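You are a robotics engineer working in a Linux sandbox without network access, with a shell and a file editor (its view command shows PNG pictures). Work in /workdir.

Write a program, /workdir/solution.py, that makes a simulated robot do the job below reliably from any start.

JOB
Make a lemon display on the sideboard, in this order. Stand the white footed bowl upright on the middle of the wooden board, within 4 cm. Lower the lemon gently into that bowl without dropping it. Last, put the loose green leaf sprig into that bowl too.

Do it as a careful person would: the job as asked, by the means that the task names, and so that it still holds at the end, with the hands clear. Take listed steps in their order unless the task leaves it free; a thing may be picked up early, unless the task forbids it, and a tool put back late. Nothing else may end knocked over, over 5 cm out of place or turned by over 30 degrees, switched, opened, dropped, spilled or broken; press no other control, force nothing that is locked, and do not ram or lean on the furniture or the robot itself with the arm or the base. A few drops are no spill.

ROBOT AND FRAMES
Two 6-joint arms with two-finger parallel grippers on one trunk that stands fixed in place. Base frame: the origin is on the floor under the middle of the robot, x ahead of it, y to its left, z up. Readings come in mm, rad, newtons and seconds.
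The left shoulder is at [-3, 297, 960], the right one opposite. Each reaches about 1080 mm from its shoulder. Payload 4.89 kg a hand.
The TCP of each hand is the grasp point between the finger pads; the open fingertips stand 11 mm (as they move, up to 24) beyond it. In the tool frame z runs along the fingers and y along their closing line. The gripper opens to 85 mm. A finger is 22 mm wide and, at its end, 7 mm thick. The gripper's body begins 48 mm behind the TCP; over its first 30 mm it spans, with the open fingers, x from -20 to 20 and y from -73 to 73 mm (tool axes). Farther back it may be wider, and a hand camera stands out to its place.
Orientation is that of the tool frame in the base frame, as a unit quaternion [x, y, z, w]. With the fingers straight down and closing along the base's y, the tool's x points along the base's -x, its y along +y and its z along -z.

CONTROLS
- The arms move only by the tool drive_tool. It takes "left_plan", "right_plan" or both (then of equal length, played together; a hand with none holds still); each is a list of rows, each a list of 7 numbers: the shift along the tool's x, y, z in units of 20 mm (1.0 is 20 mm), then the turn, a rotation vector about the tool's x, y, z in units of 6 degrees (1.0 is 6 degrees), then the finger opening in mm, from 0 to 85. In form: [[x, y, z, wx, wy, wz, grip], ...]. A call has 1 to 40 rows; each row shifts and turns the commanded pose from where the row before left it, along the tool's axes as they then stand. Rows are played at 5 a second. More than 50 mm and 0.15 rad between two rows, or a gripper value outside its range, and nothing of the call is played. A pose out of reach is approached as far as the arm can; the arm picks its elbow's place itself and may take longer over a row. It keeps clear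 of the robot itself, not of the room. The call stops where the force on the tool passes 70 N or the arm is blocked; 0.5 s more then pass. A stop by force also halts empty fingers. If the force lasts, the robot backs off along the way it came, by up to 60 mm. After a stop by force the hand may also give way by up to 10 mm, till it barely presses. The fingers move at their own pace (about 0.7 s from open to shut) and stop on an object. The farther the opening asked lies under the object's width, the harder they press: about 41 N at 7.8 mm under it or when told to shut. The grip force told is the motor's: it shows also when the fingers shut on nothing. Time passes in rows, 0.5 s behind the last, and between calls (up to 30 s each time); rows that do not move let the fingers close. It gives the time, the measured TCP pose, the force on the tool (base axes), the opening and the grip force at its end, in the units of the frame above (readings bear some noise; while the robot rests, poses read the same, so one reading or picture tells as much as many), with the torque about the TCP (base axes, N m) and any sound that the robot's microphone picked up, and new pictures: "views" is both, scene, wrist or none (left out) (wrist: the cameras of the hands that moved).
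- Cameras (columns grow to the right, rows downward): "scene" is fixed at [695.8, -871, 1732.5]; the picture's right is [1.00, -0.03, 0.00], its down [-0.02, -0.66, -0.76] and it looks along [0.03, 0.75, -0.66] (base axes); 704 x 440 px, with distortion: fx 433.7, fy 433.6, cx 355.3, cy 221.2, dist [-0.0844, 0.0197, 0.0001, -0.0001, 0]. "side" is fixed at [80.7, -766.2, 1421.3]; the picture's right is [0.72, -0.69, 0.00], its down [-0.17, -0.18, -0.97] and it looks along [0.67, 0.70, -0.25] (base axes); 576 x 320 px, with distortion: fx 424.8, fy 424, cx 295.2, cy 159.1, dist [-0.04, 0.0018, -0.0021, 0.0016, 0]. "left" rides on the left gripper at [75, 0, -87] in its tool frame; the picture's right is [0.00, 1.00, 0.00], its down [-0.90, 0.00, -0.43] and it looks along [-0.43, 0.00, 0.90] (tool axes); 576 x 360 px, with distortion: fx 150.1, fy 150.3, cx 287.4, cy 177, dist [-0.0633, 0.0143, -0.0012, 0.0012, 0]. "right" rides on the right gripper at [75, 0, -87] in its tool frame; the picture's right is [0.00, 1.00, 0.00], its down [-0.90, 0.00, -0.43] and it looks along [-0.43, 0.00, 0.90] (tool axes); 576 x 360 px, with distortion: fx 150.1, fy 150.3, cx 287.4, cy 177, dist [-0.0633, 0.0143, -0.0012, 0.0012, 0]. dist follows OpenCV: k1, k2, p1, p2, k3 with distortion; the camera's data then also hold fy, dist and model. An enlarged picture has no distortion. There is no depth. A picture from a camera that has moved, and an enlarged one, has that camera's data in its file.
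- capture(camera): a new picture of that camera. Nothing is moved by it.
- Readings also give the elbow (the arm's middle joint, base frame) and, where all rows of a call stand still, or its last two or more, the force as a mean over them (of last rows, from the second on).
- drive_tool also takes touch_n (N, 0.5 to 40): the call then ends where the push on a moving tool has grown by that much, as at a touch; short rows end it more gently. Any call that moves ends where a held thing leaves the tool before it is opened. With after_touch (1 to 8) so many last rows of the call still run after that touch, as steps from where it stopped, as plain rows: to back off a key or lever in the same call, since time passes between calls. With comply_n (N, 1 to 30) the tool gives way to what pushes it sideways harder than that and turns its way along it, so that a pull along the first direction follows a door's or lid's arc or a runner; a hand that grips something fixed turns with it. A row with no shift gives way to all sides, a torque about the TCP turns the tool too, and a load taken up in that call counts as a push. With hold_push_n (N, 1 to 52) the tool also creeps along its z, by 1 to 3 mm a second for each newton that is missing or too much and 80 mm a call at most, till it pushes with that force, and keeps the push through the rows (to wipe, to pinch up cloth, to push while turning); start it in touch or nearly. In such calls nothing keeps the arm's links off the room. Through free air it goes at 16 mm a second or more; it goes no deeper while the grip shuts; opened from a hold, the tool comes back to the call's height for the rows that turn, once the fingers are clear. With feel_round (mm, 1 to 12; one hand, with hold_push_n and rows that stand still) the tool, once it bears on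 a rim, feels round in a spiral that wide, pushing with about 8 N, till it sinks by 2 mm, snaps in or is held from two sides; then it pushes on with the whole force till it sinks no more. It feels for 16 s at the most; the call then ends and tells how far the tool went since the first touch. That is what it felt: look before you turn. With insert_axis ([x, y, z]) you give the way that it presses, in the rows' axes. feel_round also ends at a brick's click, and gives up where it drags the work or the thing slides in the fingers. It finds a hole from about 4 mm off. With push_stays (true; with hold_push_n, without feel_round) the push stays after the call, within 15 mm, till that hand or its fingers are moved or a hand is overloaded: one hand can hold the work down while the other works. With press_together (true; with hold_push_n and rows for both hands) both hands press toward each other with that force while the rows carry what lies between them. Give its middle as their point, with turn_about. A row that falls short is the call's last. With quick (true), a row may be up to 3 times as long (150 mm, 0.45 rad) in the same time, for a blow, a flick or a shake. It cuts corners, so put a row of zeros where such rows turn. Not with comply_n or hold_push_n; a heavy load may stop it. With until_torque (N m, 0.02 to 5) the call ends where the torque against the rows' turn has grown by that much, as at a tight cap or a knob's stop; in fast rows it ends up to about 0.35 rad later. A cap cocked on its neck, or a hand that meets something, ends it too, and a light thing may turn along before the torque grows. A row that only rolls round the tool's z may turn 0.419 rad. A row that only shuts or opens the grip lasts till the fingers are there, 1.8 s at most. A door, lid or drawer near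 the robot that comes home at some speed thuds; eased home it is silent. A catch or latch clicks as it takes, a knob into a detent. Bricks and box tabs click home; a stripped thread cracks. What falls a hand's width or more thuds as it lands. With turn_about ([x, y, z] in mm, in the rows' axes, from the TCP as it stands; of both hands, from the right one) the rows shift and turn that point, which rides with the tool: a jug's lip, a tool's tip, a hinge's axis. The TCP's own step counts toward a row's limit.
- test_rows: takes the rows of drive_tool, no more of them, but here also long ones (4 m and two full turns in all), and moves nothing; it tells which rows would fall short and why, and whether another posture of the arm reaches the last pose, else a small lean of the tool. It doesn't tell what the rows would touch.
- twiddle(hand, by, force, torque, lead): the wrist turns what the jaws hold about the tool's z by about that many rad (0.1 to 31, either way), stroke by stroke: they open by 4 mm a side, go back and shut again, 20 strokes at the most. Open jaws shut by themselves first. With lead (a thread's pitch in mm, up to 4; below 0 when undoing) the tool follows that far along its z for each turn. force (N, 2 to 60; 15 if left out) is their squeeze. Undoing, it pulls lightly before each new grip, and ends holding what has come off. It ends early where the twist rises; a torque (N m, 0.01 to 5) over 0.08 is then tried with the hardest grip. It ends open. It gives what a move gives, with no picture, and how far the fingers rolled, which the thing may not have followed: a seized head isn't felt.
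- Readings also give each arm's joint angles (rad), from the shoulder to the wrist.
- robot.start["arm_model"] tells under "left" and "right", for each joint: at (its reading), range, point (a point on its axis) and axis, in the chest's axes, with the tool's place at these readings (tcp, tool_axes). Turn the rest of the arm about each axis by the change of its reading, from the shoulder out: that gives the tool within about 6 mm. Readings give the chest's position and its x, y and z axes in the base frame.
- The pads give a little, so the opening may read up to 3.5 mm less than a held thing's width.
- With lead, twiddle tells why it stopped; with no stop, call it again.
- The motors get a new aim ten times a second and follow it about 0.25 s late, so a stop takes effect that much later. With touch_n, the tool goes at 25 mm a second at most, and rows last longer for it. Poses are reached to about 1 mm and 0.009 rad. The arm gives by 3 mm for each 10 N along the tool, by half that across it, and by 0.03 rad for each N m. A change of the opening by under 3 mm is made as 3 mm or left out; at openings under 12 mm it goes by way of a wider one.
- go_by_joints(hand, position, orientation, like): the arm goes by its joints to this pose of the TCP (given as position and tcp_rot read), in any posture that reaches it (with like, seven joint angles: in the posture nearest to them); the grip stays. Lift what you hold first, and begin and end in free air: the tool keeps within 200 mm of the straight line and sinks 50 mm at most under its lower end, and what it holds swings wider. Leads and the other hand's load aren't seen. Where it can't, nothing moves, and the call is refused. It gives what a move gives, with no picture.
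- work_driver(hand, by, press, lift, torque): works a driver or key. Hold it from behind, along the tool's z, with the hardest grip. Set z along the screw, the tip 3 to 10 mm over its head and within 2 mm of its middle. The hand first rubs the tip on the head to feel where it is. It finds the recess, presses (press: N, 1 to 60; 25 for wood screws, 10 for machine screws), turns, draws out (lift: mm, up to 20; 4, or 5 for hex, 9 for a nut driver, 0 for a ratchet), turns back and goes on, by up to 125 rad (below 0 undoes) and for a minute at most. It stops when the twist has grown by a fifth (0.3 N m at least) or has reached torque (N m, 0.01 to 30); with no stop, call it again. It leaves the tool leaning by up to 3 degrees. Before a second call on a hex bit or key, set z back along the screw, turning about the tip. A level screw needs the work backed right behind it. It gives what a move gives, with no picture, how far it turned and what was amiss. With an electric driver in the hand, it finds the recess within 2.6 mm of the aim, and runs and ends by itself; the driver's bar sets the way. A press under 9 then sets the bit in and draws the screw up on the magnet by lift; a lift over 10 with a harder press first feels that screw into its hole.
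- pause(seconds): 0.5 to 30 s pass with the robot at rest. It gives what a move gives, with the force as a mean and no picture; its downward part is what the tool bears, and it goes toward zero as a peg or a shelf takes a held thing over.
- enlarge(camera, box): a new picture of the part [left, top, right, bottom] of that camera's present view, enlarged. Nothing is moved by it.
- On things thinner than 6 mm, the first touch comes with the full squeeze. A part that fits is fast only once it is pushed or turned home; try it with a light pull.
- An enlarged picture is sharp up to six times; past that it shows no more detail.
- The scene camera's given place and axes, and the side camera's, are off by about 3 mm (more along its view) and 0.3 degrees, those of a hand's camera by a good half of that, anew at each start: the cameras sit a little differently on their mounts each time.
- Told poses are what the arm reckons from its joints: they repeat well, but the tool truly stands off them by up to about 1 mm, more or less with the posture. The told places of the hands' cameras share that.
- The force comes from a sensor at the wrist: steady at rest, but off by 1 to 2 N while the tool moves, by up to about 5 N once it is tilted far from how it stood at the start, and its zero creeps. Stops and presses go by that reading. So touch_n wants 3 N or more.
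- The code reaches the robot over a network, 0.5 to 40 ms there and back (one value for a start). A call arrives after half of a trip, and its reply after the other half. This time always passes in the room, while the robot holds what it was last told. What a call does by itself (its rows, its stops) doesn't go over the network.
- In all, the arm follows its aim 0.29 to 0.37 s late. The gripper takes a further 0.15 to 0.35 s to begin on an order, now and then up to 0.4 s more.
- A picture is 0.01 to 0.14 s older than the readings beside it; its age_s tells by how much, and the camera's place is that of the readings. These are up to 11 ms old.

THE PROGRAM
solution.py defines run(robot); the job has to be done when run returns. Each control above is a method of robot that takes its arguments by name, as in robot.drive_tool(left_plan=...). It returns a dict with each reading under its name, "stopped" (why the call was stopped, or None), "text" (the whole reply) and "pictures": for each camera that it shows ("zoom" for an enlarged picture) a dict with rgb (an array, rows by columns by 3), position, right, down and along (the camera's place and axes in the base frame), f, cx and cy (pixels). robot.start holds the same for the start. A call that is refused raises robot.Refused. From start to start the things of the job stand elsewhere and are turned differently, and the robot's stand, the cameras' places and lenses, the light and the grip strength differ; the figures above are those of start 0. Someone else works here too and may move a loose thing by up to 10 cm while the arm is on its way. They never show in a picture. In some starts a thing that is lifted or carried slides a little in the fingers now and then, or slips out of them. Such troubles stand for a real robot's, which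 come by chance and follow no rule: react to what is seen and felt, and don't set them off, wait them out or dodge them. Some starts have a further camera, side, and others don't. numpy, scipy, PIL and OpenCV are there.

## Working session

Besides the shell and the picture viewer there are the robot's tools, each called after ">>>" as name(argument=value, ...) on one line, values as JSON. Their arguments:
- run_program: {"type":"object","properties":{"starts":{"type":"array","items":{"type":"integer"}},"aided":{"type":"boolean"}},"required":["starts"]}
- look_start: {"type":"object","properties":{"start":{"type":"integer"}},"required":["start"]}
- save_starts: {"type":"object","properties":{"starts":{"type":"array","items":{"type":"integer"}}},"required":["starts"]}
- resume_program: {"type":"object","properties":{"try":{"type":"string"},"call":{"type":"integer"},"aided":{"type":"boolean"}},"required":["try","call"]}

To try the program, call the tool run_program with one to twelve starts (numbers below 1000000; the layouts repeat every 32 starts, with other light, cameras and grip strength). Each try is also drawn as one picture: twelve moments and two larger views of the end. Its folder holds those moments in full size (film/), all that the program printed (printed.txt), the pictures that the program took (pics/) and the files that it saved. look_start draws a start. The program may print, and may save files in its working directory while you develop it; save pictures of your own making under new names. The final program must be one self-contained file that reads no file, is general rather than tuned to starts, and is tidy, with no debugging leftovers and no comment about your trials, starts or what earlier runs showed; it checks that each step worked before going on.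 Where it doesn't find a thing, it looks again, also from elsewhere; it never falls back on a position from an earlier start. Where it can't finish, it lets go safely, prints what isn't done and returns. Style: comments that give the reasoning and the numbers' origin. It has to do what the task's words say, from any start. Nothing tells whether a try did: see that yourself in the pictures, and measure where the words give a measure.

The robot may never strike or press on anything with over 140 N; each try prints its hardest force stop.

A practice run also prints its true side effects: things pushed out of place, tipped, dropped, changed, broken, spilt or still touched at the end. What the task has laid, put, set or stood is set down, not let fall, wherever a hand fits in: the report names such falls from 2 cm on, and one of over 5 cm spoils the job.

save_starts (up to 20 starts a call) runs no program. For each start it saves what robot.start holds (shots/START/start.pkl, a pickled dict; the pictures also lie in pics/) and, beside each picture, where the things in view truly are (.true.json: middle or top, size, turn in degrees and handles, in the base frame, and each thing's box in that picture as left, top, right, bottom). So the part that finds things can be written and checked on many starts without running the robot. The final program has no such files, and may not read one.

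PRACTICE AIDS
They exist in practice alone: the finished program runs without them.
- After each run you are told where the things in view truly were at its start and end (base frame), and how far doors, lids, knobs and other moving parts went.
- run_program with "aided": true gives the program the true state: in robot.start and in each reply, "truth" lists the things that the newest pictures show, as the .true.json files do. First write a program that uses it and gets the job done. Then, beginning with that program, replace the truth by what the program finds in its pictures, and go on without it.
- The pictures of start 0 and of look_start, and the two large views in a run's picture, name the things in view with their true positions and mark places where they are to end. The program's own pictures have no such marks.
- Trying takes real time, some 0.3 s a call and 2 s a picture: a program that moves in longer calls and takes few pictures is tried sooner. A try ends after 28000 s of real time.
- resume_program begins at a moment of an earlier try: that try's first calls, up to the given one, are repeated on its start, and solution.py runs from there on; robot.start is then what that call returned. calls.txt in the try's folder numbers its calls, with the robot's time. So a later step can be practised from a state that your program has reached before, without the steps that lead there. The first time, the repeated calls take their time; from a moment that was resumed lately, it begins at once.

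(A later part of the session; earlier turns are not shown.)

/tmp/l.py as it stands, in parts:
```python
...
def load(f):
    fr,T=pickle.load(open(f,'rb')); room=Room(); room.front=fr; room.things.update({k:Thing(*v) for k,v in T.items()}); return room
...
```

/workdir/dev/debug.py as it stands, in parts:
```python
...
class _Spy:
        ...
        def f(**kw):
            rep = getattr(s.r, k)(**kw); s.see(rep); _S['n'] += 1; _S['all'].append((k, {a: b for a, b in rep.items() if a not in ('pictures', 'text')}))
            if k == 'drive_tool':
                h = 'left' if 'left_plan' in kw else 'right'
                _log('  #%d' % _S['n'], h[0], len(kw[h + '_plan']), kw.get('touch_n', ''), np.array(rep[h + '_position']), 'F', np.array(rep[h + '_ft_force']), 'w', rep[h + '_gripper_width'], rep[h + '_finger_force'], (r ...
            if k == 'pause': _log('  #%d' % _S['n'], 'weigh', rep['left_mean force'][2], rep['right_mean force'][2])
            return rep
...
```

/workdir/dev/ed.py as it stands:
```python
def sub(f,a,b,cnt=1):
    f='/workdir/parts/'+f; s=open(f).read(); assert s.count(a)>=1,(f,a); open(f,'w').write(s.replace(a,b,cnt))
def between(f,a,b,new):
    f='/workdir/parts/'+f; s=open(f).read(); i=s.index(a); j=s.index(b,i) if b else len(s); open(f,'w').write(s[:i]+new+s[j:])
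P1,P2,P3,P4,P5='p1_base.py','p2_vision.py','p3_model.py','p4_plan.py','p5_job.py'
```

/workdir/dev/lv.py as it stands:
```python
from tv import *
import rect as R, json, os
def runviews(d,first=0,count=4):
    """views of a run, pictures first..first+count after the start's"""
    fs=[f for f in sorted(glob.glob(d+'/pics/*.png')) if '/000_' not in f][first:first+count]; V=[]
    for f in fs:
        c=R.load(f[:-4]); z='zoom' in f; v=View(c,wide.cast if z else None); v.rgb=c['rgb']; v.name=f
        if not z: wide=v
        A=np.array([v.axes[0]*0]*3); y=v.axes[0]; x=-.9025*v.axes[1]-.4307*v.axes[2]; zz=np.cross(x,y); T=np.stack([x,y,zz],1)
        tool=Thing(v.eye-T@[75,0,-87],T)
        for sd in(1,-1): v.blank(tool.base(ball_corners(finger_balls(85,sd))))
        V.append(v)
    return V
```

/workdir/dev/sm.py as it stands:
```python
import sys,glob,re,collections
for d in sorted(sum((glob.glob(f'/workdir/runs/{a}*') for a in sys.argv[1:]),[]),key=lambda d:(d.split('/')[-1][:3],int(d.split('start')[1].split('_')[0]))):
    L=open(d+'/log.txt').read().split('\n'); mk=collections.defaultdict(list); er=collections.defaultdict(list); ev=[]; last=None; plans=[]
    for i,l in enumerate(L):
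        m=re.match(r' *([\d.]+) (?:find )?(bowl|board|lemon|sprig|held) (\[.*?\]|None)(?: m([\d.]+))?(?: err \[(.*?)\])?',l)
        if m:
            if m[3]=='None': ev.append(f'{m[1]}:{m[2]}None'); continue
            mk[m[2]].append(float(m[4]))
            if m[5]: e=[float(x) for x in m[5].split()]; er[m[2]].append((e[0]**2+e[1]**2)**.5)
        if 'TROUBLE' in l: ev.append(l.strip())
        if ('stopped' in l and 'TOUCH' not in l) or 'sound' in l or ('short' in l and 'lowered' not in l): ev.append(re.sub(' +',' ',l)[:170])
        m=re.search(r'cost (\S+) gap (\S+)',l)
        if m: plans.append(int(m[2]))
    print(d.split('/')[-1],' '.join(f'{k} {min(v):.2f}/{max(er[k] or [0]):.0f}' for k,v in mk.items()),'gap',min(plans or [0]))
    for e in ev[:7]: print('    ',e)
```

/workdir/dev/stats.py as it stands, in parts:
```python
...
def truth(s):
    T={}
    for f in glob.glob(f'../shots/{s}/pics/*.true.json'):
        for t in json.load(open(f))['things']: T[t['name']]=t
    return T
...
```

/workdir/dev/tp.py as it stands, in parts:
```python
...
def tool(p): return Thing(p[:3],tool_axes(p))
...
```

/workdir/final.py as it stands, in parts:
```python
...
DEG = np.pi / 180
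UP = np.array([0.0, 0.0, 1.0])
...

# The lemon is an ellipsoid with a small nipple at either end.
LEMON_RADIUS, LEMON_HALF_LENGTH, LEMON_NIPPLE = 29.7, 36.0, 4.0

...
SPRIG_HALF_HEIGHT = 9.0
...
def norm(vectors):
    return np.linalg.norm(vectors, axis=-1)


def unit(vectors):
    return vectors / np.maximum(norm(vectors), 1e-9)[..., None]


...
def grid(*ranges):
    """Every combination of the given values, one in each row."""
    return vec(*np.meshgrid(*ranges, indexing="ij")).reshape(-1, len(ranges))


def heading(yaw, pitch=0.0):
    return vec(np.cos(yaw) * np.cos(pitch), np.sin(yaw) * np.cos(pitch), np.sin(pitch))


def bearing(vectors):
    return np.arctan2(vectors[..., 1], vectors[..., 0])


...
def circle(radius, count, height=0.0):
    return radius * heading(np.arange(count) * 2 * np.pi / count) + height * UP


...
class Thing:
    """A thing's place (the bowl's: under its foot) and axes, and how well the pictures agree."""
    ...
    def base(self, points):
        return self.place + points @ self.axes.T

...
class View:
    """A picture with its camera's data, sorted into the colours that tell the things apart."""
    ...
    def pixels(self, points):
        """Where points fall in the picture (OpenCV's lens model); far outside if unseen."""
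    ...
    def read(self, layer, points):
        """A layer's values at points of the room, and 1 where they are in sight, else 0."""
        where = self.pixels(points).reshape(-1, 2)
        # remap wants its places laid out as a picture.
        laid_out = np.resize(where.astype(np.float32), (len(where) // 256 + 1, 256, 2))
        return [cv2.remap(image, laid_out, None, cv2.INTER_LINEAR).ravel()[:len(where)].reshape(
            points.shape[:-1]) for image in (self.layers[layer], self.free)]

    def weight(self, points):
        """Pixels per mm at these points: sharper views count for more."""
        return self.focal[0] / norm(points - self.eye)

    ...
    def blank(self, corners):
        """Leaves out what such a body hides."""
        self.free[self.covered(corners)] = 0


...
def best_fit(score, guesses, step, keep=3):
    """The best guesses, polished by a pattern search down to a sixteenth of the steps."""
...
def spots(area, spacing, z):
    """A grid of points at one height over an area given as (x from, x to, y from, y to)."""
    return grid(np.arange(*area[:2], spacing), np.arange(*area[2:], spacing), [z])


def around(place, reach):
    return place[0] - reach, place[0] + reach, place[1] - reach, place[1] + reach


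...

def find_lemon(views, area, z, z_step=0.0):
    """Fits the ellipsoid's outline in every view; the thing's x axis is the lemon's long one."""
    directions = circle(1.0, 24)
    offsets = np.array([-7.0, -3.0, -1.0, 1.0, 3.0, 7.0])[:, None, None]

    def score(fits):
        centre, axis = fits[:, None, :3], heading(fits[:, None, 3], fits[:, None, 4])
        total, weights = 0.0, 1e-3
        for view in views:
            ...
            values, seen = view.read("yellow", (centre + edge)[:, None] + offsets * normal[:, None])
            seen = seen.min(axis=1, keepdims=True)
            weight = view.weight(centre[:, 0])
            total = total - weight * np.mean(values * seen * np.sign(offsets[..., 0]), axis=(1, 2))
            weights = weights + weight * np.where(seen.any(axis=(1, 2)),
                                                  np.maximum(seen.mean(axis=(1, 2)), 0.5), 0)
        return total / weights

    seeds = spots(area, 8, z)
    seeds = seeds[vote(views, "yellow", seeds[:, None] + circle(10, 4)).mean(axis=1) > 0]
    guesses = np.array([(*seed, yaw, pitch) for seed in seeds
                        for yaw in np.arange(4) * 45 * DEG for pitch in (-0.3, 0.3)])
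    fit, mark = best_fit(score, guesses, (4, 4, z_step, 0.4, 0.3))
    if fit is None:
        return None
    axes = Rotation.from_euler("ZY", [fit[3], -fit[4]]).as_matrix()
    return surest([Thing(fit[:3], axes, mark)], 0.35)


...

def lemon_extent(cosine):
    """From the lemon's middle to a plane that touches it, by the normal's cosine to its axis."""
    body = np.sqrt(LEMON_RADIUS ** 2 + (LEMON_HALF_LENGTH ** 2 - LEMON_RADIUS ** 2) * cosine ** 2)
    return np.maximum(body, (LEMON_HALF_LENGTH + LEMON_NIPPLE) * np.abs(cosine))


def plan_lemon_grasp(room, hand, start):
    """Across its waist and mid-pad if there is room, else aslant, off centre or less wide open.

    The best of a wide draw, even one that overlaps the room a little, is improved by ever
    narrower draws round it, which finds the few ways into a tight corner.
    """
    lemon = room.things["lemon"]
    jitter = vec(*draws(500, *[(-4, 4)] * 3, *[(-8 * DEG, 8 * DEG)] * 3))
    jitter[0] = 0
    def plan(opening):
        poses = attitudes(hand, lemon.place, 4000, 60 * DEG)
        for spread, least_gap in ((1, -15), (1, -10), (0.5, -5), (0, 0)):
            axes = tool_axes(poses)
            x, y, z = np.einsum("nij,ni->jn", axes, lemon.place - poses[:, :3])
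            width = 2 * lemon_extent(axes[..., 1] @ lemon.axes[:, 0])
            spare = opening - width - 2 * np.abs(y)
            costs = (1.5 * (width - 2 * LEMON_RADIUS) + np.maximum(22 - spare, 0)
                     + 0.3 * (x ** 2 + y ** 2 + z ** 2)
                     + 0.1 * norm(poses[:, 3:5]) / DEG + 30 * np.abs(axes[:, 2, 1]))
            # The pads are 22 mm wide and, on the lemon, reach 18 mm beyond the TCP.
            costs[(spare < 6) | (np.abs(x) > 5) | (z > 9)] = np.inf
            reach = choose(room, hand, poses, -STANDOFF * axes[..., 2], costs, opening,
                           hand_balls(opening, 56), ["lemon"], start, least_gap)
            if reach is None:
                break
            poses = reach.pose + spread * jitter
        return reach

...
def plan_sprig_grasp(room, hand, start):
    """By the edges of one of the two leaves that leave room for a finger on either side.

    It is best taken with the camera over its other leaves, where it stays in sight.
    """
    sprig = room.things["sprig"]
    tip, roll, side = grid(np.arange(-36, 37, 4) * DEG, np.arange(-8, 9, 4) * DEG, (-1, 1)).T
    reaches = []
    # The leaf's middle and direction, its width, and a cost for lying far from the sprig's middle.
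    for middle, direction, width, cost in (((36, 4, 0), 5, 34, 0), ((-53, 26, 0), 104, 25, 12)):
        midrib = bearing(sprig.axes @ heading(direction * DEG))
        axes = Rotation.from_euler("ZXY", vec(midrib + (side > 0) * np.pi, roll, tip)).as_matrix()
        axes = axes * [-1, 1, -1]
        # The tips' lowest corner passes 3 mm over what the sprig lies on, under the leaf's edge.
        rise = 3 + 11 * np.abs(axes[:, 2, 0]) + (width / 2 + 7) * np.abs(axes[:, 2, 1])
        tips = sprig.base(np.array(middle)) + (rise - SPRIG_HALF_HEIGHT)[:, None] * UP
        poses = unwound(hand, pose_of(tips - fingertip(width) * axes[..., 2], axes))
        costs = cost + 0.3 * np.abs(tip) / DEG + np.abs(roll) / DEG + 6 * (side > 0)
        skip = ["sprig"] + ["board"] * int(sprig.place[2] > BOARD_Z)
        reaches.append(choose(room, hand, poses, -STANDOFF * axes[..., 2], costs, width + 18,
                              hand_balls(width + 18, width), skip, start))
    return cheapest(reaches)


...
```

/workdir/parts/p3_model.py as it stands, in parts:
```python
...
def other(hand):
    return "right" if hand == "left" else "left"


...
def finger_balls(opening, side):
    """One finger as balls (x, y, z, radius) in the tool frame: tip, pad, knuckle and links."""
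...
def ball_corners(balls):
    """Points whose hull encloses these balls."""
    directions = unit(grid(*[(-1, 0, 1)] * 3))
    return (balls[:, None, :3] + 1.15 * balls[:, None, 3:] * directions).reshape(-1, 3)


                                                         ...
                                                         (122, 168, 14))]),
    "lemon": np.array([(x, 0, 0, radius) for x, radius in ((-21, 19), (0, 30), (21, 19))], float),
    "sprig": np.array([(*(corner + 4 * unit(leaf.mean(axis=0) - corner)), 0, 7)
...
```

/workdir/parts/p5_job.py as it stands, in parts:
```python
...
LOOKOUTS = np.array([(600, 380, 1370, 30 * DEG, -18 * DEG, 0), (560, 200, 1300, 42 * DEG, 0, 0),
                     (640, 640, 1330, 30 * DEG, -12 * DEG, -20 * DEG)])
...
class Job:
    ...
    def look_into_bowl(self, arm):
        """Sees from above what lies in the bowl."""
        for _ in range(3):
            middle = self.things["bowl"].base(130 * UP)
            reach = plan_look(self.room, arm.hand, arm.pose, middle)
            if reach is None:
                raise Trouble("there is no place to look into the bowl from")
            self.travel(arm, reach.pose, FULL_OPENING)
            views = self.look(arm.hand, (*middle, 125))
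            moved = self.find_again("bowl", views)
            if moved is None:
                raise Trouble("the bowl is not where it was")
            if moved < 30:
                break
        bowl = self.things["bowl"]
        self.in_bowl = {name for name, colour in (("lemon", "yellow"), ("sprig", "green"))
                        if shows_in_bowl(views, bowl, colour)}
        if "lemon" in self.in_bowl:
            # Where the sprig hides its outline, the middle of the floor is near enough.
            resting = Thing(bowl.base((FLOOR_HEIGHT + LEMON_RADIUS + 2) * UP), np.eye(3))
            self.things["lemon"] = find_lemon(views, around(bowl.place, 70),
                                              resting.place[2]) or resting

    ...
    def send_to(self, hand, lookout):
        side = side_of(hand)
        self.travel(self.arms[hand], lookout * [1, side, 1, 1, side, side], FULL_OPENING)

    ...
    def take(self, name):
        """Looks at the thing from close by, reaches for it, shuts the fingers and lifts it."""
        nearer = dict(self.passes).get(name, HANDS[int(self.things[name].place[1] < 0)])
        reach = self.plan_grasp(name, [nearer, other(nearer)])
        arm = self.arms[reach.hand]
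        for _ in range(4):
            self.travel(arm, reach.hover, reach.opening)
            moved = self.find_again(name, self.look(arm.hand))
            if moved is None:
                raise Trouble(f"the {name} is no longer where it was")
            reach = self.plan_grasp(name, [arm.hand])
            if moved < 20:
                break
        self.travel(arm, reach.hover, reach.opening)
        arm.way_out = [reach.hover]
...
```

```bash
cd /workdir && python3 dev/sm.py 014; grep -h "hsprig\|lowered\|lowering" runs/014_start{2,11,16,19,29,1}/log.txt | cut -c1-170; grep -n "TROUBLE" runs/014_start1/log.txt | head -1; awk '/find sprig/{c++} c>=4' runs/014_start1/log.txt | head -50 | cut -c1-150
```

```text
014_start1 bowl 0.42/12 board 0.75/6 lemon 0.50/5 sprig 0.62/2 held 0.47/6 gap 9
     220.4 TROUBLE the hand met something on its way to the sprig
     228.1 #111 l 30 [ 669. 219. 1316.] F [0. 2. 1.] w 84.8 0.0 ['left hand out of reach, approached as far as the arm can: row 13 (row 13: the arm would meet the other arm; s
     228.1 TROUBLE the left arm was held up
     229.3 #112 l 19 [ 669. 219. 1316.] F [0. 2. 0.] w 84.8 0.0 ['left hand out of reach, approached as far as the arm can: row 2 (row 2: the arm would meet the other arm; sho
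     229.3 TROUBLE the left arm was held up
     230.5 #113 l 19 [ 669. 219. 1316.] F [0. 2. 1.] w 84.8 0.0 ['left hand out of reach, approached as far as the arm can: row 2 (row 2: the arm would meet the other arm; sho
     230.5 TROUBLE the left arm was held up
014_start2 bowl 0.39/4 board 0.62/8 sprig 0.57/4 lemon 0.47/15 held 0.42/5 gap 4
     22.7:bowlNone
014_start11 bowl 0.49/6 board 0.63/3 sprig 0.62/3 lemon 0.41/6 held 0.35/8 gap 10
     25.2:bowlNone
     108.9 #73 l 1 [1045. 129. 942.] F [-3. 2. -2.] w 73.0 1.9 stopped in row 1 (left hand): the held thing left the tool 
014_start16 bowl 0.39/7 board 0.66/4 lemon 0.60/4 sprig 0.64/4 held 0.47/9 gap 10
014_start19 bowl 0.47/5 board 0.62/2 lemon 0.59/3 sprig 0.63/2 held 0.54/6 gap 9
014_start29 bowl 0.39/9 board 0.58/4 sprig 0.65/2 lemon 0.62/3 held 0.36/6 gap 7
105.4 lowering lemon left ('cost 29', array([ 904.,  -63., 1073.]), array([ 32., -36., 118.])) t0.4
105.4 lowering lemon right ('cost 28', array([ 853.,  -41., 1066.]), array([24.,  6., 14.])) t0.6
126.2 lowered short -4.2
167.2 hsprig [ 802.  487. 1021.] m1.00 err [-1. -2. 10.] | guess [ 803.  489. 1013.] m1.00 err [-0. -0.  2.] swing [ 3. -2. -1.] tilt 3 4 t0.9
167.2 lowering sprig left ('cost 68', array([ 840.,   -9., 1082.]), array([ 14., -23., 144.])) t0.4
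167.2 lowering sprig right ('cost 65', array([ 871.,   20., 1082.]), array([ 26.,  18., 158.])) t0.3
189.4 lowered short -9.4
113.9 lowering lemon left ('cost 31', array([ 836., -203., 1064.]), array([ 32., -36., 118.])) t0.3
113.9 lowering lemon right ('cost 22', array([ 845., -197., 1060.]), array([ 13., -16., -55.])) t0.6
135.5 lowered short -0.1
175.5 hsprig [ 733.  266. 1015.] m1.00 err [-2. -1.  4.] | guess [ 735.  266. 1013.] m1.00 err [-0. -1.  2.] swing [3. 1. 0.] tilt 3 4 t0.9
175.5 lowering sprig left ('cost 68', array([ 797., -170., 1126.]), array([ 43., -11., -31.])) t0.3
175.5 lowering sprig right ('cost 37', array([ 830., -107., 1085.]), array([11., 14., 71.])) t0.5
188.4 lowered short -0.2
238.1 hsprig [ 732.   55. 1012.] m1.00 err [ 0. -0.  4.] | guess [ 734.   56. 1010.] m1.00 err [2. 1. 2.] swing [ 2.  1. -1.] tilt 2 4 t0.9
238.1 lowering sprig right ('cost 28', array([ 806., -111., 1073.]), array([ 7.,  7., 87.])) t0.5
238.1 lowering sprig left ('cost 70', array([ 826., -156., 1117.]), array([ 34., -27.,  11.])) t0.4
256.2 lowered short 11.1
116.1 lowering lemon left ('cost 24', array([ 736.,  112., 1064.]), array([ -10.,  -25., -104.])) t0.6
116.1 lowering lemon right ('cost 30', array([ 755.,  193., 1065.]), array([  3.,  47., -89.])) t0.6
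136.6 lowered short -1.3
186.6 hsprig [ 688.  638. 1017.] m1.00 err [-1.  2.  5.] | guess [ 689.  638. 1013.] m1.00 err [-0.  2.  1.] swing [ 1. -1. -0.] tilt 1 5 t0.8
186.6 lowering sprig left ('cost 34', array([ 743.,  206., 1076.]), array([  4.,  14., 132.])) t0.4
186.6 lowering sprig right ('cost 39', array([ 806.,  161., 1084.]), array([24., 30., -8.])) t0.2
209.3 lowered short -6.0
 98.2 lowering lemon left ('cost 14', array([ 728.,  -48., 1060.]), array([ 13., -16., -55.])) t0.6
 98.2 lowering lemon right ('cost 12', array([ 701.,   24., 1060.]), array([-1., 26., 88.])) t0.5
120.2 lowered short 1.6
164.8 hsprig [ 667.  423. 1015.] m1.00 err [-0. -2.  3.] | guess [ 667.  423. 1014.] m1.00 err [-0. -2.  2.] swing [-0.  0. -0.] tilt 1 3 t0.7
164.8 lowering sprig left ('cost 31', array([ 661.,   -1., 1072.]), array([  -6.,   -6., -154.])) t0.6
164.8 lowering sprig right ('cost 30', array([ 694.,   44., 1074.]), array([-3., 12., 80.])) t0.5
189.9 lowered short -7.8
108.7 lowering lemon left ('cost 23', array([ 802.,  184., 1064.]), array([ 19., -10.,  -3.])) t0.6
108.7 lowering lemon right ('cost 33', array([ 795.,  216., 1066.]), array([ 47.,  11., 178.])) t0.5
127.7 lowered short -0.2
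172.1 hsprig [ 669.  526. 1013.] m1.00 err [1. 1. 1.] | guess [ 668.  526. 1014.] m1.00 err [0. 1. 2.] swing [-3.  0. -1.] tilt 3 3 t0.8
172.1 lowering sprig left ('cost 29', array([ 705.,  216., 1073.]), array([ -9.,  -3., 142.])) t0.6
172.1 lowering sprig right ('cost 60', array([ 751.,  166., 1111.]), array([ 26.,  17., -12.])) t0.4
189.7 lowered short 16.4
194.1 hsprig [ 730.  194. 1151.] m1.00 err [-0.  0.  2.] | guess [ 730.  196. 1155.] m1.00 err [0. 2. 6.] swing [  2. -11.   2.] tilt 19 14 t0.8
194.1 lowering sprig left ('cost 23', array([ 717.,  236., 1071.]), array([  1.,   0., 126.])) t0.6
194.1 lowering sprig right ('cost 57', array([ 759.,  179., 1098.]), array([ 32.,  12., -40.])) t0.4
206.2 lowered short 3.9
106.5 lowering lemon left ('cost 35', array([ 882., -147., 1068.]), array([ 42., -25., 133.])) t0.2
106.5 lowering lemon right ('cost 26', array([ 890., -127., 1063.]), array([21.,  5., 20.])) t0.6
128.8 lowered short -1.5
168.2 hsprig [ 719.  272. 1013.] m1.00 err [-1. -1.  2.] | guess [ 719.  272. 1013.] m1.00 err [-1. -1.  2.] swing [ 2. -1.  0.] tilt 2 5 t0.7
168.2 lowering sprig left ('cost 69', array([ 863., -153., 1111.]), array([ 41., -27., -96.])) t0.3
168.2 lowering sprig right ('cost 30', array([ 835., -154., 1074.]), array([ 14.,  -6., -73.])) t0.7
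179.3 lowered short 0.4
128:220.4 TROUBLE the hand met something on its way to the sprig
156.6 find sprig [720. 273. 923.] m0.78 err [-1. -1.  2.] t0.3
156.6 plan [756. 268. 940.] [ -0.   0. -10.] open 52 cost 1 gap 10 t0.0
156.6 plan [675. 311. 941.] [-0. -0. 89.] open 43 cost 17 gap 10 t0.1
158.2   #82 l 2  [ 756.  268. 1030.] F [-0.  0.  0.] w 52.5 0.0  
162.7   #83 l 19 4 [756. 268. 940.] F [ 0. -1.  0.] w 52.5 0.0  
162.7 find sprig [721. 273. 923.] m0.76 err [-0. -1.  2.] t0.3
164.2   #85 weigh 0.46 -0.29
166.2   #86 l 1  [756. 268. 940.] F [ 0. -1.  1.] w 34.3 36.3  
168.2   #87 l 7  [ 755.  268. 1030.] F [0. 0. 0.] w 34.3 36.0  
168.2 hsprig [ 719.  272. 1013.] m1.00 err [-1. -1.  2.] | guess [ 719.  272. 1013.] m1.00 err [-1. -1.  2.] swing [ 2. -1.  0.] tilt 2 5 t0.7
168.2 plan [ 863. -153. 1111.] [ 41. -27. -96.] open 48 cost 69 gap 9 t0.2
168.2 lowering sprig left ('cost 69', array([ 863., -153., 1111.]), array([ 41., -27., -96.])) t0.3
168.2 plan [ 835. -154. 1074.] [ 14.  -6. -73.] open 48 cost 30 gap 9 t0.5
168.2 lowering sprig right ('cost 30', array([ 835., -154., 1074.]), array([ 14.,  -6., -73.])) t0.7
168.2 plan [776. 175. 940.] [ -0.   0. -10.] open 52 cost 21 gap 21 t0.1
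172.5   #91 l 7  [ 776.  175. 1030.] F [ 0.  0. -0.] w 34.3 36.0  
176.6   #92 l 17 3 [776. 175. 950.] F [ 0. -0.  0.] w 34.3 35.7  
179.3   #93 l 25 3 [776. 175. 940.] F [-0.  0.  1.] w 34.3 36.1 stopped in row 11 (left hand): TOUCH 
179.3 lowered short 0.4
180.5   #94 l 1  [776. 175. 940.] F [-0. -1.  0.] w 52.0 0.1  
185.0   #95 l 19 8 [ 776.  175. 1030.] F [0. 0. 0.] w 52.0 0.3  
185.0 plan [ 786.  -58. 1224.] [ 29. -17. 124.] open 85 cost 24 gap 67 t0.1
192.4   #96 l 33  [ 785.  -58. 1224.] F [0. 2. 0.] w 84.8 0.0  
192.4 find bowl [ 862. -134.  936.] m0.71 err [-1. -5.  0.] tilt 0.0/0 t0.2
192.4 inside {'lemon'} [ 910. -160. 1061.] m0.85 err [ 0. -5.  2.]
199.6   #99 l 30  [ 597.  379. 1370.] F [-0.  2. -0.] w 84.8 0.0  
200.6   #100 l 2  [ 600.  381. 1370.] F [1. 3. 0.] w 84.8 0.1  
200.6 find bowl [ 855. -129.  936.] m0.70 err [-8. -0.  0.] tilt 0.0/0 t3.9
200.6 board [ 864. -121.  925.] m0.82 err [ -2.   4. -11.]
200.6 find sprig [739. 180. 923.] m0.66 err [-2.  0.  2.] t2.4
200.6 room 648.0 {'toaster': ([996.0, 486.0], 1.0), 'timer': ([1094.0, 99.0], 0.78), 'jar': ([1088.0, -158.0], 0.61)}
200.6 plan [767. 177. 942.] [20. -3. -9.] open 52 cost 13 gap 15 t0.0
200.6 plan [694. 213. 943.] [-0. 12. 90.] open 43 cost 23 gap 13 t0.0
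215.2   #107 r 28  [ 736.  182. 1027.] F [ 0. -0. -1.] w 52.0 0.1  
215.2 find sprig [739. 181. 923.] m0.71 err [-2.  1.  2.] t0.5
215.2 plan [767. 178. 942.] [20. -3. -8.] open 52 cost 6 gap 15 t0.0
215.2 plan [693. 214. 943.] [-0. 12. 91.] open 43 cost 19 gap 13 t0.0
220.4   #109 r 20 4 [764. 178. 949.] F [ 0. -0. -0.] w 52.0 0.0 stopped in row 20 (right hand): TOUCH 
220.4 TROUBLE the hand met something on its way to the sprig
224.7   #110 r 18 8 [ 736.  182. 1028.] F [ 0. -0. -1.] w 52.0 0.1  
224.7 plan [ 785.  -58. 1224.] [ 29. -17. 124.] open 85 cost 25 gap 67 t0.1
228.1   #111 l 30  [ 669.  219. 1316.] F [0. 2. 1.] w 84.8 0.0  ['left hand out of reach, approached as far as the arm can: row 13 (row 13: the arm wo
228.1 TROUBLE the left arm was held up
228.1 plan [ 785.  -58. 1224.] [ 29. -17. 124.] open 85 cost 22 gap 67 t0.1
229.3   #112 l 19  [ 669.  219. 1316.] F [0. 2. 0.] w 84.8 0.0  ['left hand out of reach, approached as far as the arm can: row 2 (row 2: the arm woul
229.3 TROUBLE the left arm was held up
229.3 plan [ 785.  -58. 1224.] [ 29. -17. 124.] open 85 cost 22 gap 67 t0.1
230.5   #113 l 19  [ 669.  219. 1316.] F [0. 2. 1.] w 84.8 0.0  ['left hand out of reach, approached as far as the arm can: row 2 (row 2: the arm woul
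230.5 TROUBLE the left arm was held up
230.5 plan [ 785.  -58. 1224.] [ 29. -17. 124.] open 85 cost 22 gap 67 t0.1
```

```bash
cd /workdir/dev && ls ../runs/014_start1/pics | grep png | tail -5 | tr '\n' ' '; ls ../runs/014_start1/film | tr '\n' ' '; sed -n 105,112p ../runs/014_start1/calls.txt | cut -c1-200; python3 - <<'E'
import pickle,numpy as np
A=pickle.load(open('../runs/014_start1/all.pkl','rb'))
for k,r in A[105:110]:
    print(k,r.get('right_position'),r.get('right_ft_force'),r.get('right_moment'),r.get('stopped'),[(t['centre'],t['yaw'],t['tilt']) for t in r.get('truth') or [] if 'sprig' in t['name']], r.get('right_elbow'))
E
grep -h -B12 -A6 "left the tool" ../runs/014_start11/log.txt | cut -c1-130;  for s in 2 16 19 29 1; do grep -h " l 1  " ../runs/014_start$s/log.txt | awk '{for(i=1;i<=NF;i++) if($i=="w" && $(i+1)>50 && $(i+2)>0.5){printf "%s/%s ", $(i+1), $(i+2)}}'; echo; done
```

```text
125_zoom.png 126_right.png 127_zoom.png 128_zoom.png 131_right.png 00_0s.png 01_19s.png 02_40s.png 03_52s.png 04_66s.png 05_88s.png 06_106s.png 07_126s.png 08_145s.png 09_166s.png 10_215s.png 11_233s.png 105 201.0 s enlarge
106 201.1 s enlarge
107 215.2 s drive_tool
108 215.2 s capture
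109 220.4 s drive_tool
110 224.7 s drive_tool
111 228.1 s drive_tool
112 229.3 s drive_tool
enlarge None None None None [([741.0, 180.0, 921.0], -15.0, 5)] None
drive_tool [735.8, 181.7, 1027.2] [0.4, -0.3, -0.7] [0.02, 0.03, 0.0] None [([741.0, 180.0, 921.0], -15.0, 5)] [341.0, -201.0, 1191.9]
capture None None None None [([741.0, 180.0, 921.0], -15.0, 5)] None
drive_tool [764.5, 178.4, 949.0] [0.5, -0.1, -0.4] [0.0, 0.04, -0.01] stopped in row 20 (right hand): the force on the tool changed by as much as was asked; the commanded pose now lies on the row's line, as far along as the tool got [([741.0, 180.0, 927.0], -16.0, 17)] [359.1, -198.9, 1166.1]
drive_tool [736.1, 181.6, 1027.6] [0.5, -0.1, -1.2] [0.0, 0.01, -0.01] None [([740.0, 178.0, 921.0], -15.0, 5)] [339.8, -202.0, 1192.9]
 90.3 plan [1044.  129.  943.] [ 33. -25. -36.] open 85 cost 8 gap 11 t0.1
 90.3 plan [1044.  130.  944.] [ 37. -28. -38.] open 77 cost 15 gap 10 t0.1
 90.3 plan [1044.  130.  944.] [ 37. -28. -38.] open 70 cost 22 gap 10 t0.1
 93.6   #64 l 6  [ 997.  166. 1011.] F [-3.  2. -1.] w 85.1 0.0  
 98.2   #65 l 20 4 [1045.  128.  943.] F [-3.  2. -1.] w 85.1 0.2  
 98.2 find lemon [1043.  132.  944.] m0.87 err [-4.  0.  1.] t0.1
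 99.6   #67 weigh -1.32 0.72
101.1   #68 l 1  [1045.  129.  942.] F [-3.  2. -1.] w 82.6 0.0  
102.6   #69 l 1  [1045.  129.  942.] F [-3.  2. -1.] w 79.4 0.1  
104.1   #70 l 1  [1045.  129.  942.] F [-2.  2. -2.] w 76.5 0.7  
105.6   #71 l 1  [1045.  129.  942.] F [-2.  2. -1.] w 73.3 0.5  
107.1   #72 l 1  [1045.  129.  942.] F [-2.  2. -1.] w 70.4 0.0  
108.9   #73 l 1  [1045.  129.  942.] F [-3.  2. -2.] w 73.0 1.9 stopped in row 1 (left hand): the held thing left the tool 
110.6   #74 l 1  [1044.  129.  943.] F [-2.  2.  1.] w 66.6 9.6  
111.8   #75 l 1  [1044.  129.  943.] F [-2.  2.  1.] w 64.6 18.9  
113.9   #76 l 7  [ 998.  166. 1010.] F [-3.  2. -3.] w 64.3 15.9  
113.9 plan [ 836. -203. 1064.] [ 32. -36. 118.] open 78 cost 31 gap 10 t0.2
113.9 lowering lemon left ('cost 31', array([ 836., -203., 1064.]), array([ 32., -36., 118.])) t0.3
113.9 plan [ 845. -197. 1060.] [ 13. -16. -55.] open 78 cost 22 gap 10 t0.5
76.5/0.9 62.1/0.8 60.0/7.2 59.1/12.8 
59.8/5.1 58.8/14.0 72.8/0.6 
62.0/2.1 60.0/9.9 58.8/19.3 
76.8/6.0 76.0/11.4 
61.9/1.6 60.3/7.1 59.5/14.2 
```

```bash
cd /workdir/dev && grep -B14 -A3 "w 76.8" ../runs/014_start29/log.txt | cut -c1-120; cat > vc.py <<'E'
import sys,glob,re,cv2,numpy as np
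# vc.py run time... : pictures taken at or just before these times
import json
d=glob.glob('/workdir/runs/'+sys.argv[1])[0]
C=[l.split() for l in open(d+'/calls.txt') if l[0].isdigit()]
P=sorted(f for f in glob.glob(d+'/pics/*.png') if '/000_' not in f)
T=[(int(c[0]),float(c[1])) for c in C if c[3] in('capture','enlarge')]
ims=[]
for a in sys.argv[2:]:
    if a[0]=='#': i=[k for k,(n,t) in enumerate(T) if n<=int(a[1:])][-1]
    else: i=min(range(len(T)),key=lambda k:abs(T[k][1]-float(a)))
    im=cv2.imread(P[i]); print(a,T[i],P[i][-14:]); ims.append(cv2.resize(im,(int(im.shape[1]*360/im.shape[0]),360)))
rows=[np.hstack(ims[i:i+2]) for i in range(0,len(ims),2)]; w=max(r.shape[1] for r in rows)
cv2.imwrite('/workdir/v.png',np.vstack([np.pad(r,((0,0),(0,w-r.shape[1]),(0,0))) for r in rows]))
E
t=$(grep -B14 "w 76.8" ../runs/014_start29/log.txt | grep "find lemon" | awk '{print $1}' | tr '\n' ' '); t0=$(grep -B40 "w 76.8" ../runs/014_start29/log.txt | grep "find lemon" | tail -2 | awk '{print $1}' | tr '\n' ' '); python3 vc.py 014_start29 $t0
```

```text
 78.0 plan [750. 522. 944.] [ 0. -0. 21.] open 85 cost 8 gap 11 t0.1
 78.0 plan [750. 522. 944.] [ 3.  2. 19.] open 77 cost 14 gap 12 t0.1
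 78.0 plan [750. 522. 944.] [ 3.  2. 19.] open 70 cost 21 gap 12 t0.1
 92.3   #55 l 17  [ 749.  522. 1034.] F [-0.  0.  1.] w 85.2 0.1  
 92.3 find lemon [750. 524. 944.] m0.73 err [-0.  1.  1.] t0.1
 92.3 plan [750. 524. 944.] [-0.  0. 13.] open 85 cost 1 gap 14 t0.1
 92.3 plan [750. 524. 944.] [-2. -0.  7.] open 77 cost 5 gap 18 t0.1
 92.3 plan [750. 524. 944.] [-2. -0.  7.] open 70 cost 12 gap 18 t0.1
 95.7   #57 l 3  [ 750.  524. 1033.] F [ 0. -0.  0.] w 85.2 0.1  
100.1   #58 l 19 4 [750. 523. 943.] F [-0.  0.  1.] w 85.2 0.0  
100.1 find lemon [750. 526. 944.] m0.85 err [0. 3. 1.] t0.1
101.4   #60 weigh 0.73 2.0
102.8   #61 l 1  [750. 523. 943.] F [-0. -0.  1.] w 82.5 0.0  
104.2   #62 l 1  [750. 523. 943.] F [-0.  0.  1.] w 79.2 0.0  
105.6   #63 l 1  [750. 523. 944.] F [-0. -0.  2.] w 76.8 6.0  
106.8   #64 l 1  [750. 523. 944.] F [-0.  0.  2.] w 76.0 11.4  
108.7   #65 l 7  [ 750.  523. 1033.] F [ 0.  0. -1.] w 75.7 10.2  
108.7 plan [ 802.  184. 1064.] [ 19. -10.  -3.] open 85 cost 23 gap 12 t0.5
92.3 (56, 92.3) s/067_left.png
100.1 (59, 100.1) s/071_left.png
```

View /workdir/v.png

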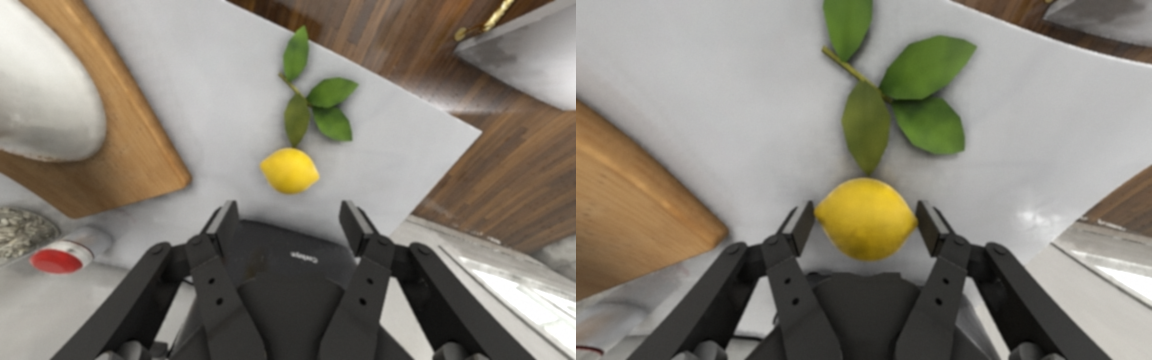

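```bash
cd /workdir/dev && cat >> lv.py <<'E'
def oneview(f,width=85):
    c=R.load(f[:-4]); v=View(c); v.rgb=c['rgb']; v.name=f
    y=v.axes[0]; x=-.9025*v.axes[1]-.4307*v.axes[2]; T=np.stack([x,y,np.cross(x,y)],1); v.tool=Thing(v.eye-T@[75,0,-87],T)
    for sd in(1,-1): v.blank(v.tool.base(ball_corners(finger_balls(width,sd))))
    return v
def pics(d):
    """(call, time, file) of each picture that the program took"""
    C=[l.split() for l in open(d+'/calls.txt') if l[0].isdigit()]
    P=sorted(f for f in glob.glob(d+'/pics/*.png') if '/000_' not in f)
    return [(int(c[0]),float(c[1]),f) for c,f in zip([c for c in C if c[3] in('capture','enlarge')],P)]
E
cat > /tmp/n.py <<'E'
import sys; sys.path.insert(0,'/workdir/dev')
from lv import *
np.set_printoptions(precision=2,suppress=True)
for f in('067','071'):
    v=oneview(f'../runs/014_start29/pics/{f}_left.png'); L=find_lemon([v],around((750,523),100),943.7); print(L.place,L.axes[:,0],L.mark, v.tool.axes[:,1])
    m=(v.layers['yellow']>0); ys,xs=np.nonzero(m); print(np.ptp(xs)/v.weight(L.place),np.ptp(ys)/v.weight(L.place))
E
python3 /tmp/n.py
```

```text
import 0.45
[749.   523.25 943.7 ] [-0.39  0.13  0.91] 0.7304647807800017 [-0.35  0.94 -0.  ]
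71.91336513769461 215.74009541308385
[750.  525.5 943.7] [ 0.4   0.79 -0.47] 0.8365939800111648 [-0.24  0.97  0.01]
79.85381430364362 69.10426237815312
```

```bash
cd /workdir/dev && cat > /tmp/n.py <<'E'
import sys; sys.path.insert(0,'/workdir/dev')
import tv
from lv import *
np.set_printoptions(precision=2,suppress=True)
G=tv.__dict__; bf=G['best_fit']
def spy(score,g,step,keep=3): G['SC']=score; return bf(score,g,step,keep)
G['best_fit']=spy
ims=[]
for f in('067','071'):
    v=oneview(f'../runs/014_start29/pics/{f}_left.png'); L=find_lemon([v],around((750,523),100),943.7); sc=G['SC']
    for yaw in (90,105,120):
        r=bf(sc,np.array([[750,523,943.7,yaw*DEG,0]]),(4,4,0,0,0)); print(yaw,r)
    p=v.pixels(L.place); s=v.weight(L.place)*60; x0,y0=int(p[0]-s),int(p[1]-s); n=int(2*s)
    for im in (v.rgb,np.dstack([((v.layers['yellow']+1)*127).astype(np.uint8)]*3)):
        ims.append(cv2.resize(im[y0:y0+n,x0:x0+n],(300,300),interpolation=cv2.INTER_CUBIC))
        cv2.circle(ims[-1],(150,150),int(29.7/60*150),(255,0,0))
cv2.imwrite('/workdir/v.png',np.hstack(ims)[...,::-1])
E
python3 /tmp/n.py
```

```text
import 0.42
90 (array([748.5 , 522.75, 943.7 ,   1.57,   0.  ]), np.float64(0.577677997350273))
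105 (array([750.75, 523.25, 943.7 ,   1.83,   0.  ]), np.float64(0.5669597975464697))
120 (array([752.5 , 521.75, 943.7 ,   2.09,   0.  ]), np.float64(0.5568483982683288))
90 (array([749.25, 526.75, 943.7 ,   1.57,   0.  ]), np.float64(0.6918460401086081))
105 (array([751.75, 521.25, 943.7 ,   1.83,   0.  ]), np.float64(0.7135114699062259))
120 (array([752.5 , 521.5 , 943.7 ,   2.09,   0.  ]), np.float64(0.6873444089508896))
```

View /workdir/v.png

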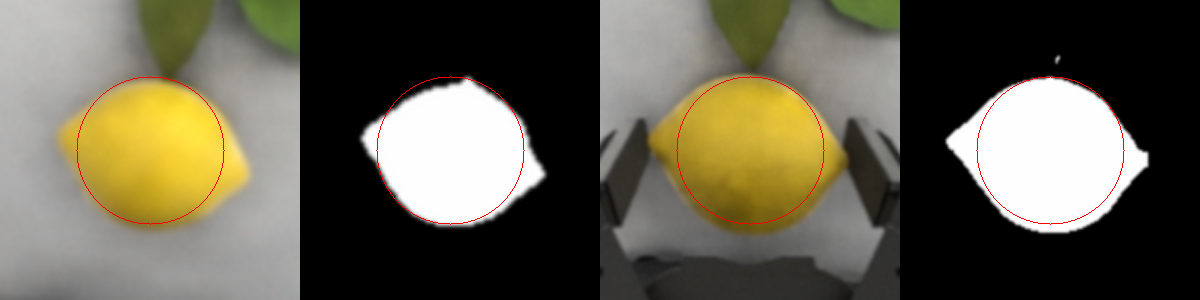

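```bash
cd /workdir/dev && python3 - <<'E'
from ed import *
sub(P1,'''# The lemon is an ellipsoid with a small nipple at either end.
LEMON_RADIUS, LEMON_HALF_LENGTH, LEMON_NIPPLE = 29.7, 36.0, 4.0''','''# The lemon is a ball that runs out into a cone at either end.
LEMON_RADIUS, LEMON_HALF_LENGTH = 30.0, 40.0''')
between(P2,'def find_lemon(','    seeds = spots(area, 8, z)','''def find_lemon(views, area, z):
    """Fits the lemon's outline in every view; the thing's x axis runs through its tips."""
    directions = circle(1.0, 36)
    offsets = np.array([-7.0, -3.0, -1.0, 1.0, 3.0, 7.0])[:, None]

    def score(fits):
        centre, axis = fits[:, None, :3], heading(fits[:, None, 3], fits[:, None, 4])
        total, weights = 0.0, 1e-3
        for view in views:
            sight = unit(centre - view.eye)
            across = unit(np.cross(sight, view.axes[1]))
            out = directions[:, :1] * across + directions[:, 1:2] * np.cross(sight, across)
            # Where a tip shows beyond the ball, straight flanks run back from it to the ball.
            tip = LEMON_HALF_LENGTH * (axis - sight * np.sum(axis * sight, axis=-1, keepdims=True))
            flank = np.arccos(LEMON_RADIUS / np.maximum(norm(tip), LEMON_RADIUS))
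            aside = np.arccos(np.minimum(np.abs(np.sum(out * unit(tip), axis=-1)), 1))
            radii = LEMON_RADIUS / np.cos(np.maximum(flank - aside, 0))[:, None] + offsets
            values, seen = view.read("yellow", centre[:, None] + radii[..., None] * out[:, None])
            seen = seen.min(axis=1, keepdims=True)
            weight = view.weight(centre[:, 0])
            total = total - weight * np.mean(values * seen * np.sign(offsets), axis=(1, 2))
            weights = weights + weight * np.where(seen.any(axis=(1, 2)),
                                                  np.maximum(seen.mean(axis=(1, 2)), 0.5), 0)
        return total / weights

''')
between(P2,'''    guesses = np.array([(*seed, yaw, pitch) for seed in seeds''','''    axes = Rotation.from_euler("ZY"''','''    # First the ball alone, as if its tips stood upright, and then the way that they point.
    fit, _ = best_fit(score, np.array([(*seed, 0, np.pi / 2) for seed in seeds]), (4, 4, 0, 0, 0))
    if fit is None:
        return None
    guesses = grid(*fit[:3, None], np.arange(0, 180, 15) * DEG, np.arange(-45, 46, 15) * DEG)
    fit, mark = best_fit(score, guesses, (2, 2, 0, 0.13, 0.13))
''')
sub(P3,'((-21, 19), (0, 30), (21, 19))','((-28, 12), (0, 30), (28, 12))')
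between(P4,'def lemon_extent','def plan_lemon_grasp','')
sub(P4,'''            width = 2 * lemon_extent(axes[..., 1] @ lemon.axes[:, 0])
            spare = opening - width - 2 * np.abs(y)
            costs = (1.5 * (width - 2 * LEMON_RADIUS) + np.maximum(22 - spare, 0)
''','''            aslant = np.abs(axes[..., 1] @ lemon.axes[:, 0])
            spare = opening - 2 * (np.maximum(LEMON_RADIUS, LEMON_HALF_LENGTH * aslant) + np.abs(y))
            costs = (25 * aslant ** 2 + np.maximum(22 - spare, 0)
''')
# sprig grip point
sub(P4,'((36, 4, 0), 5, 34, 0)','((39, 4, 0), 5, 34, 0)')
sub(P4,'''        tips = sprig.base(np.array(middle)) + (rise - SPRIG_HALF_HEIGHT)[:, None] * UP
''','''        # Fingers that lean back over the other leaves move toward this one's point, to clear them.
        outward = 9 * np.maximum(axes[..., 2] @ heading(midrib), 0)
        tips = (sprig.base(np.array(middle)) + outward[:, None] * heading(midrib)
                + (rise - SPRIG_HALF_HEIGHT)[:, None] * UP)
''')
# the other arm waits at its lookout
sub(P5,'''        for _ in range(3):
            middle = self.things["bowl"].base(130 * UP)''','''        self.send_to(other(arm.hand), LOOKOUTS[0])
        for _ in range(3):
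            middle = self.things["bowl"].base(130 * UP)''')
sub(P5,'''        arm = self.arms[reach.hand]
        for _ in range(4):''','''        arm = self.arms[reach.hand]
        self.send_to(other(arm.hand), LOOKOUTS[0])
        for _ in range(4):''')
E
cat > /tmp/n.py <<'E'
import sys; sys.path.insert(0,'/workdir/dev')
from lv import *
import re
np.set_printoptions(precision=2,suppress=True)
ims=[]
for s in (2,11,16,19,29,1):
  d=f'../runs/014_start{s}'; L=open(d+'/log.txt').read().split('\n'); P=pics(d); T=truth(s)['lemon']
  ts=[float(l.split()[0]) for l in L if 'find lemon' in l][-2:]
  V=[runviews(d)]+[[oneview([f for n,t,f in P if abs(t-tt)<.06][0])] for tt in ts]; o=[]
  for vs in V:
    t=time.time(); l=find_lemon(vs,around(T['centre'],130),944); a=l.axes[:,0]; a=a*np.sign(a[2]+1e-9)
    o.append('%s az%4.0f el%3.0f m%.2f'%((l.place-T['centre'])[:2].round().astype(int),bearing(a)/DEG,np.arcsin(a[2])/DEG,l.mark))
  print(s,T['yaw'],T['tilt'],' | '.join(o))
E
sed -i 's/^from tv import \*/from tv import *\nfrom stats import truth/' lv.py; python3 /tmp/n.py
```

```text
import 0.48
2 -69.0 96 [-2 -2] az 148 el 34 m0.46 | [0 1] az-179 el  2 m0.76 | [2 7] az -51 el 29 m0.83
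11 -10.0 90 [-4 -4] az-133 el 25 m0.56 | [-4 -1] az -86 el  1 m0.79 | [-4  0] az-127 el 15 m0.83Traceback (most recent call last):
  File "/tmp/n.py", line 9, in <module>
    V=[runviews(d)]+[[oneview([f for n,t,f in P if abs(t-tt)<.06][0])] for tt in ts]; o=[]
                              ~~~~~~~~~~~~~~~~~~~~~~~~~~~~~~~~~~~^^^
IndexError: list index out of range
```

```bash
cd /workdir/dev && cat > /tmp/n.py <<'E'
import sys; sys.path.insert(0,'/workdir/dev')
from lv import *
np.set_printoptions(precision=2,suppress=True)
rows=[]
for s in (2,11,16,19,29,1):
  d=f'../runs/014_start{s}'; L=open(d+'/log.txt').read().split('\n'); P=pics(d); T=truth(s)['lemon']
  k=[i for i,l in enumerate(L) if ' l 1  ' in l][0]
  ts=[float(l.split()[0]) for l in L if 'find lemon' in l and 't0.' in l]
  ts=[float(l.split()[0]) for l in L[:k] if 'find lemon' in l][-2:]
  V=[runviews(d)]+[[oneview(min(P,key=lambda p:abs(p[1]-tt))[2])] for tt in ts]; o=[]; ims=[]
  for vs in V:
    t=time.time(); l=find_lemon(vs,around(T['centre'],130),944); a=l.axes[:,0]; a=a*np.sign(a[2]+1e-9)
    o.append('%s az%4.0f el%3.0f m%.2f'%((l.place-T['centre'])[:2].round().astype(int),bearing(a)/DEG,np.arcsin(a[2])/DEG,l.mark))
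    v=vs[1] if len(vs)>1 else vs[0]
    p=v.pixels(l.place); r=v.weight(l.place)*60; M=np.array([[80/r,0,80-p[0]*80/r],[0,80/r,80-p[1]*80/r]])
    im=cv2.warpAffine(v.rgb,M,(160,160),flags=cv2.INTER_CUBIC)
    q=(v.pixels(np.r_[l.place+30*unit(np.random.randn(600,3)),[l.place+40*a,l.place-40*a]])@M[:,:2].T+M[:,2]).astype(np.int32)
    cv2.polylines(im,[cv2.convexHull(q)],True,(255,0,0)); ims.append(im)
  print(s,T['yaw'],T['tilt'],' | '.join(o)); rows.append(np.vstack(ims))
cv2.imwrite('/workdir/v.png',np.hstack(rows)[...,::-1])
E
python3 /tmp/n.py
```

```text
import 0.49
2 -69.0 96 [-2 -2] az 148 el 34 m0.46 | [0 1] az-179 el  2 m0.76 | [2 7] az -51 el 29 m0.83
11 -10.0 90 [-4 -4] az-133 el 25 m0.56 | [-4 -1] az -86 el  1 m0.79 | [-4  0] az-127 el 15 m0.83
16 124.0 112 [-2  1] az  53 el  9 m0.66 | [0 0] az  39 el  7 m0.80 | [1 2] az  22 el  8 m0.81
19 -23.0 136 [-4  0] az 178 el 10 m0.66 | [-1  0] az  15 el 14 m0.78 | [-3  2] az 112 el 17 m0.69
29 178.0 96 [ 0 -2] az -89 el  9 m0.67 | [-1  0] az 108 el 23 m0.78 | [0 1] az 105 el 15 m0.88
1 163.0 112 [-6 -1] az-180 el 45 m0.52 | [-2  2] az-180 el 45 m0.72 | [-2  2] az-144 el 33 m0.81
```

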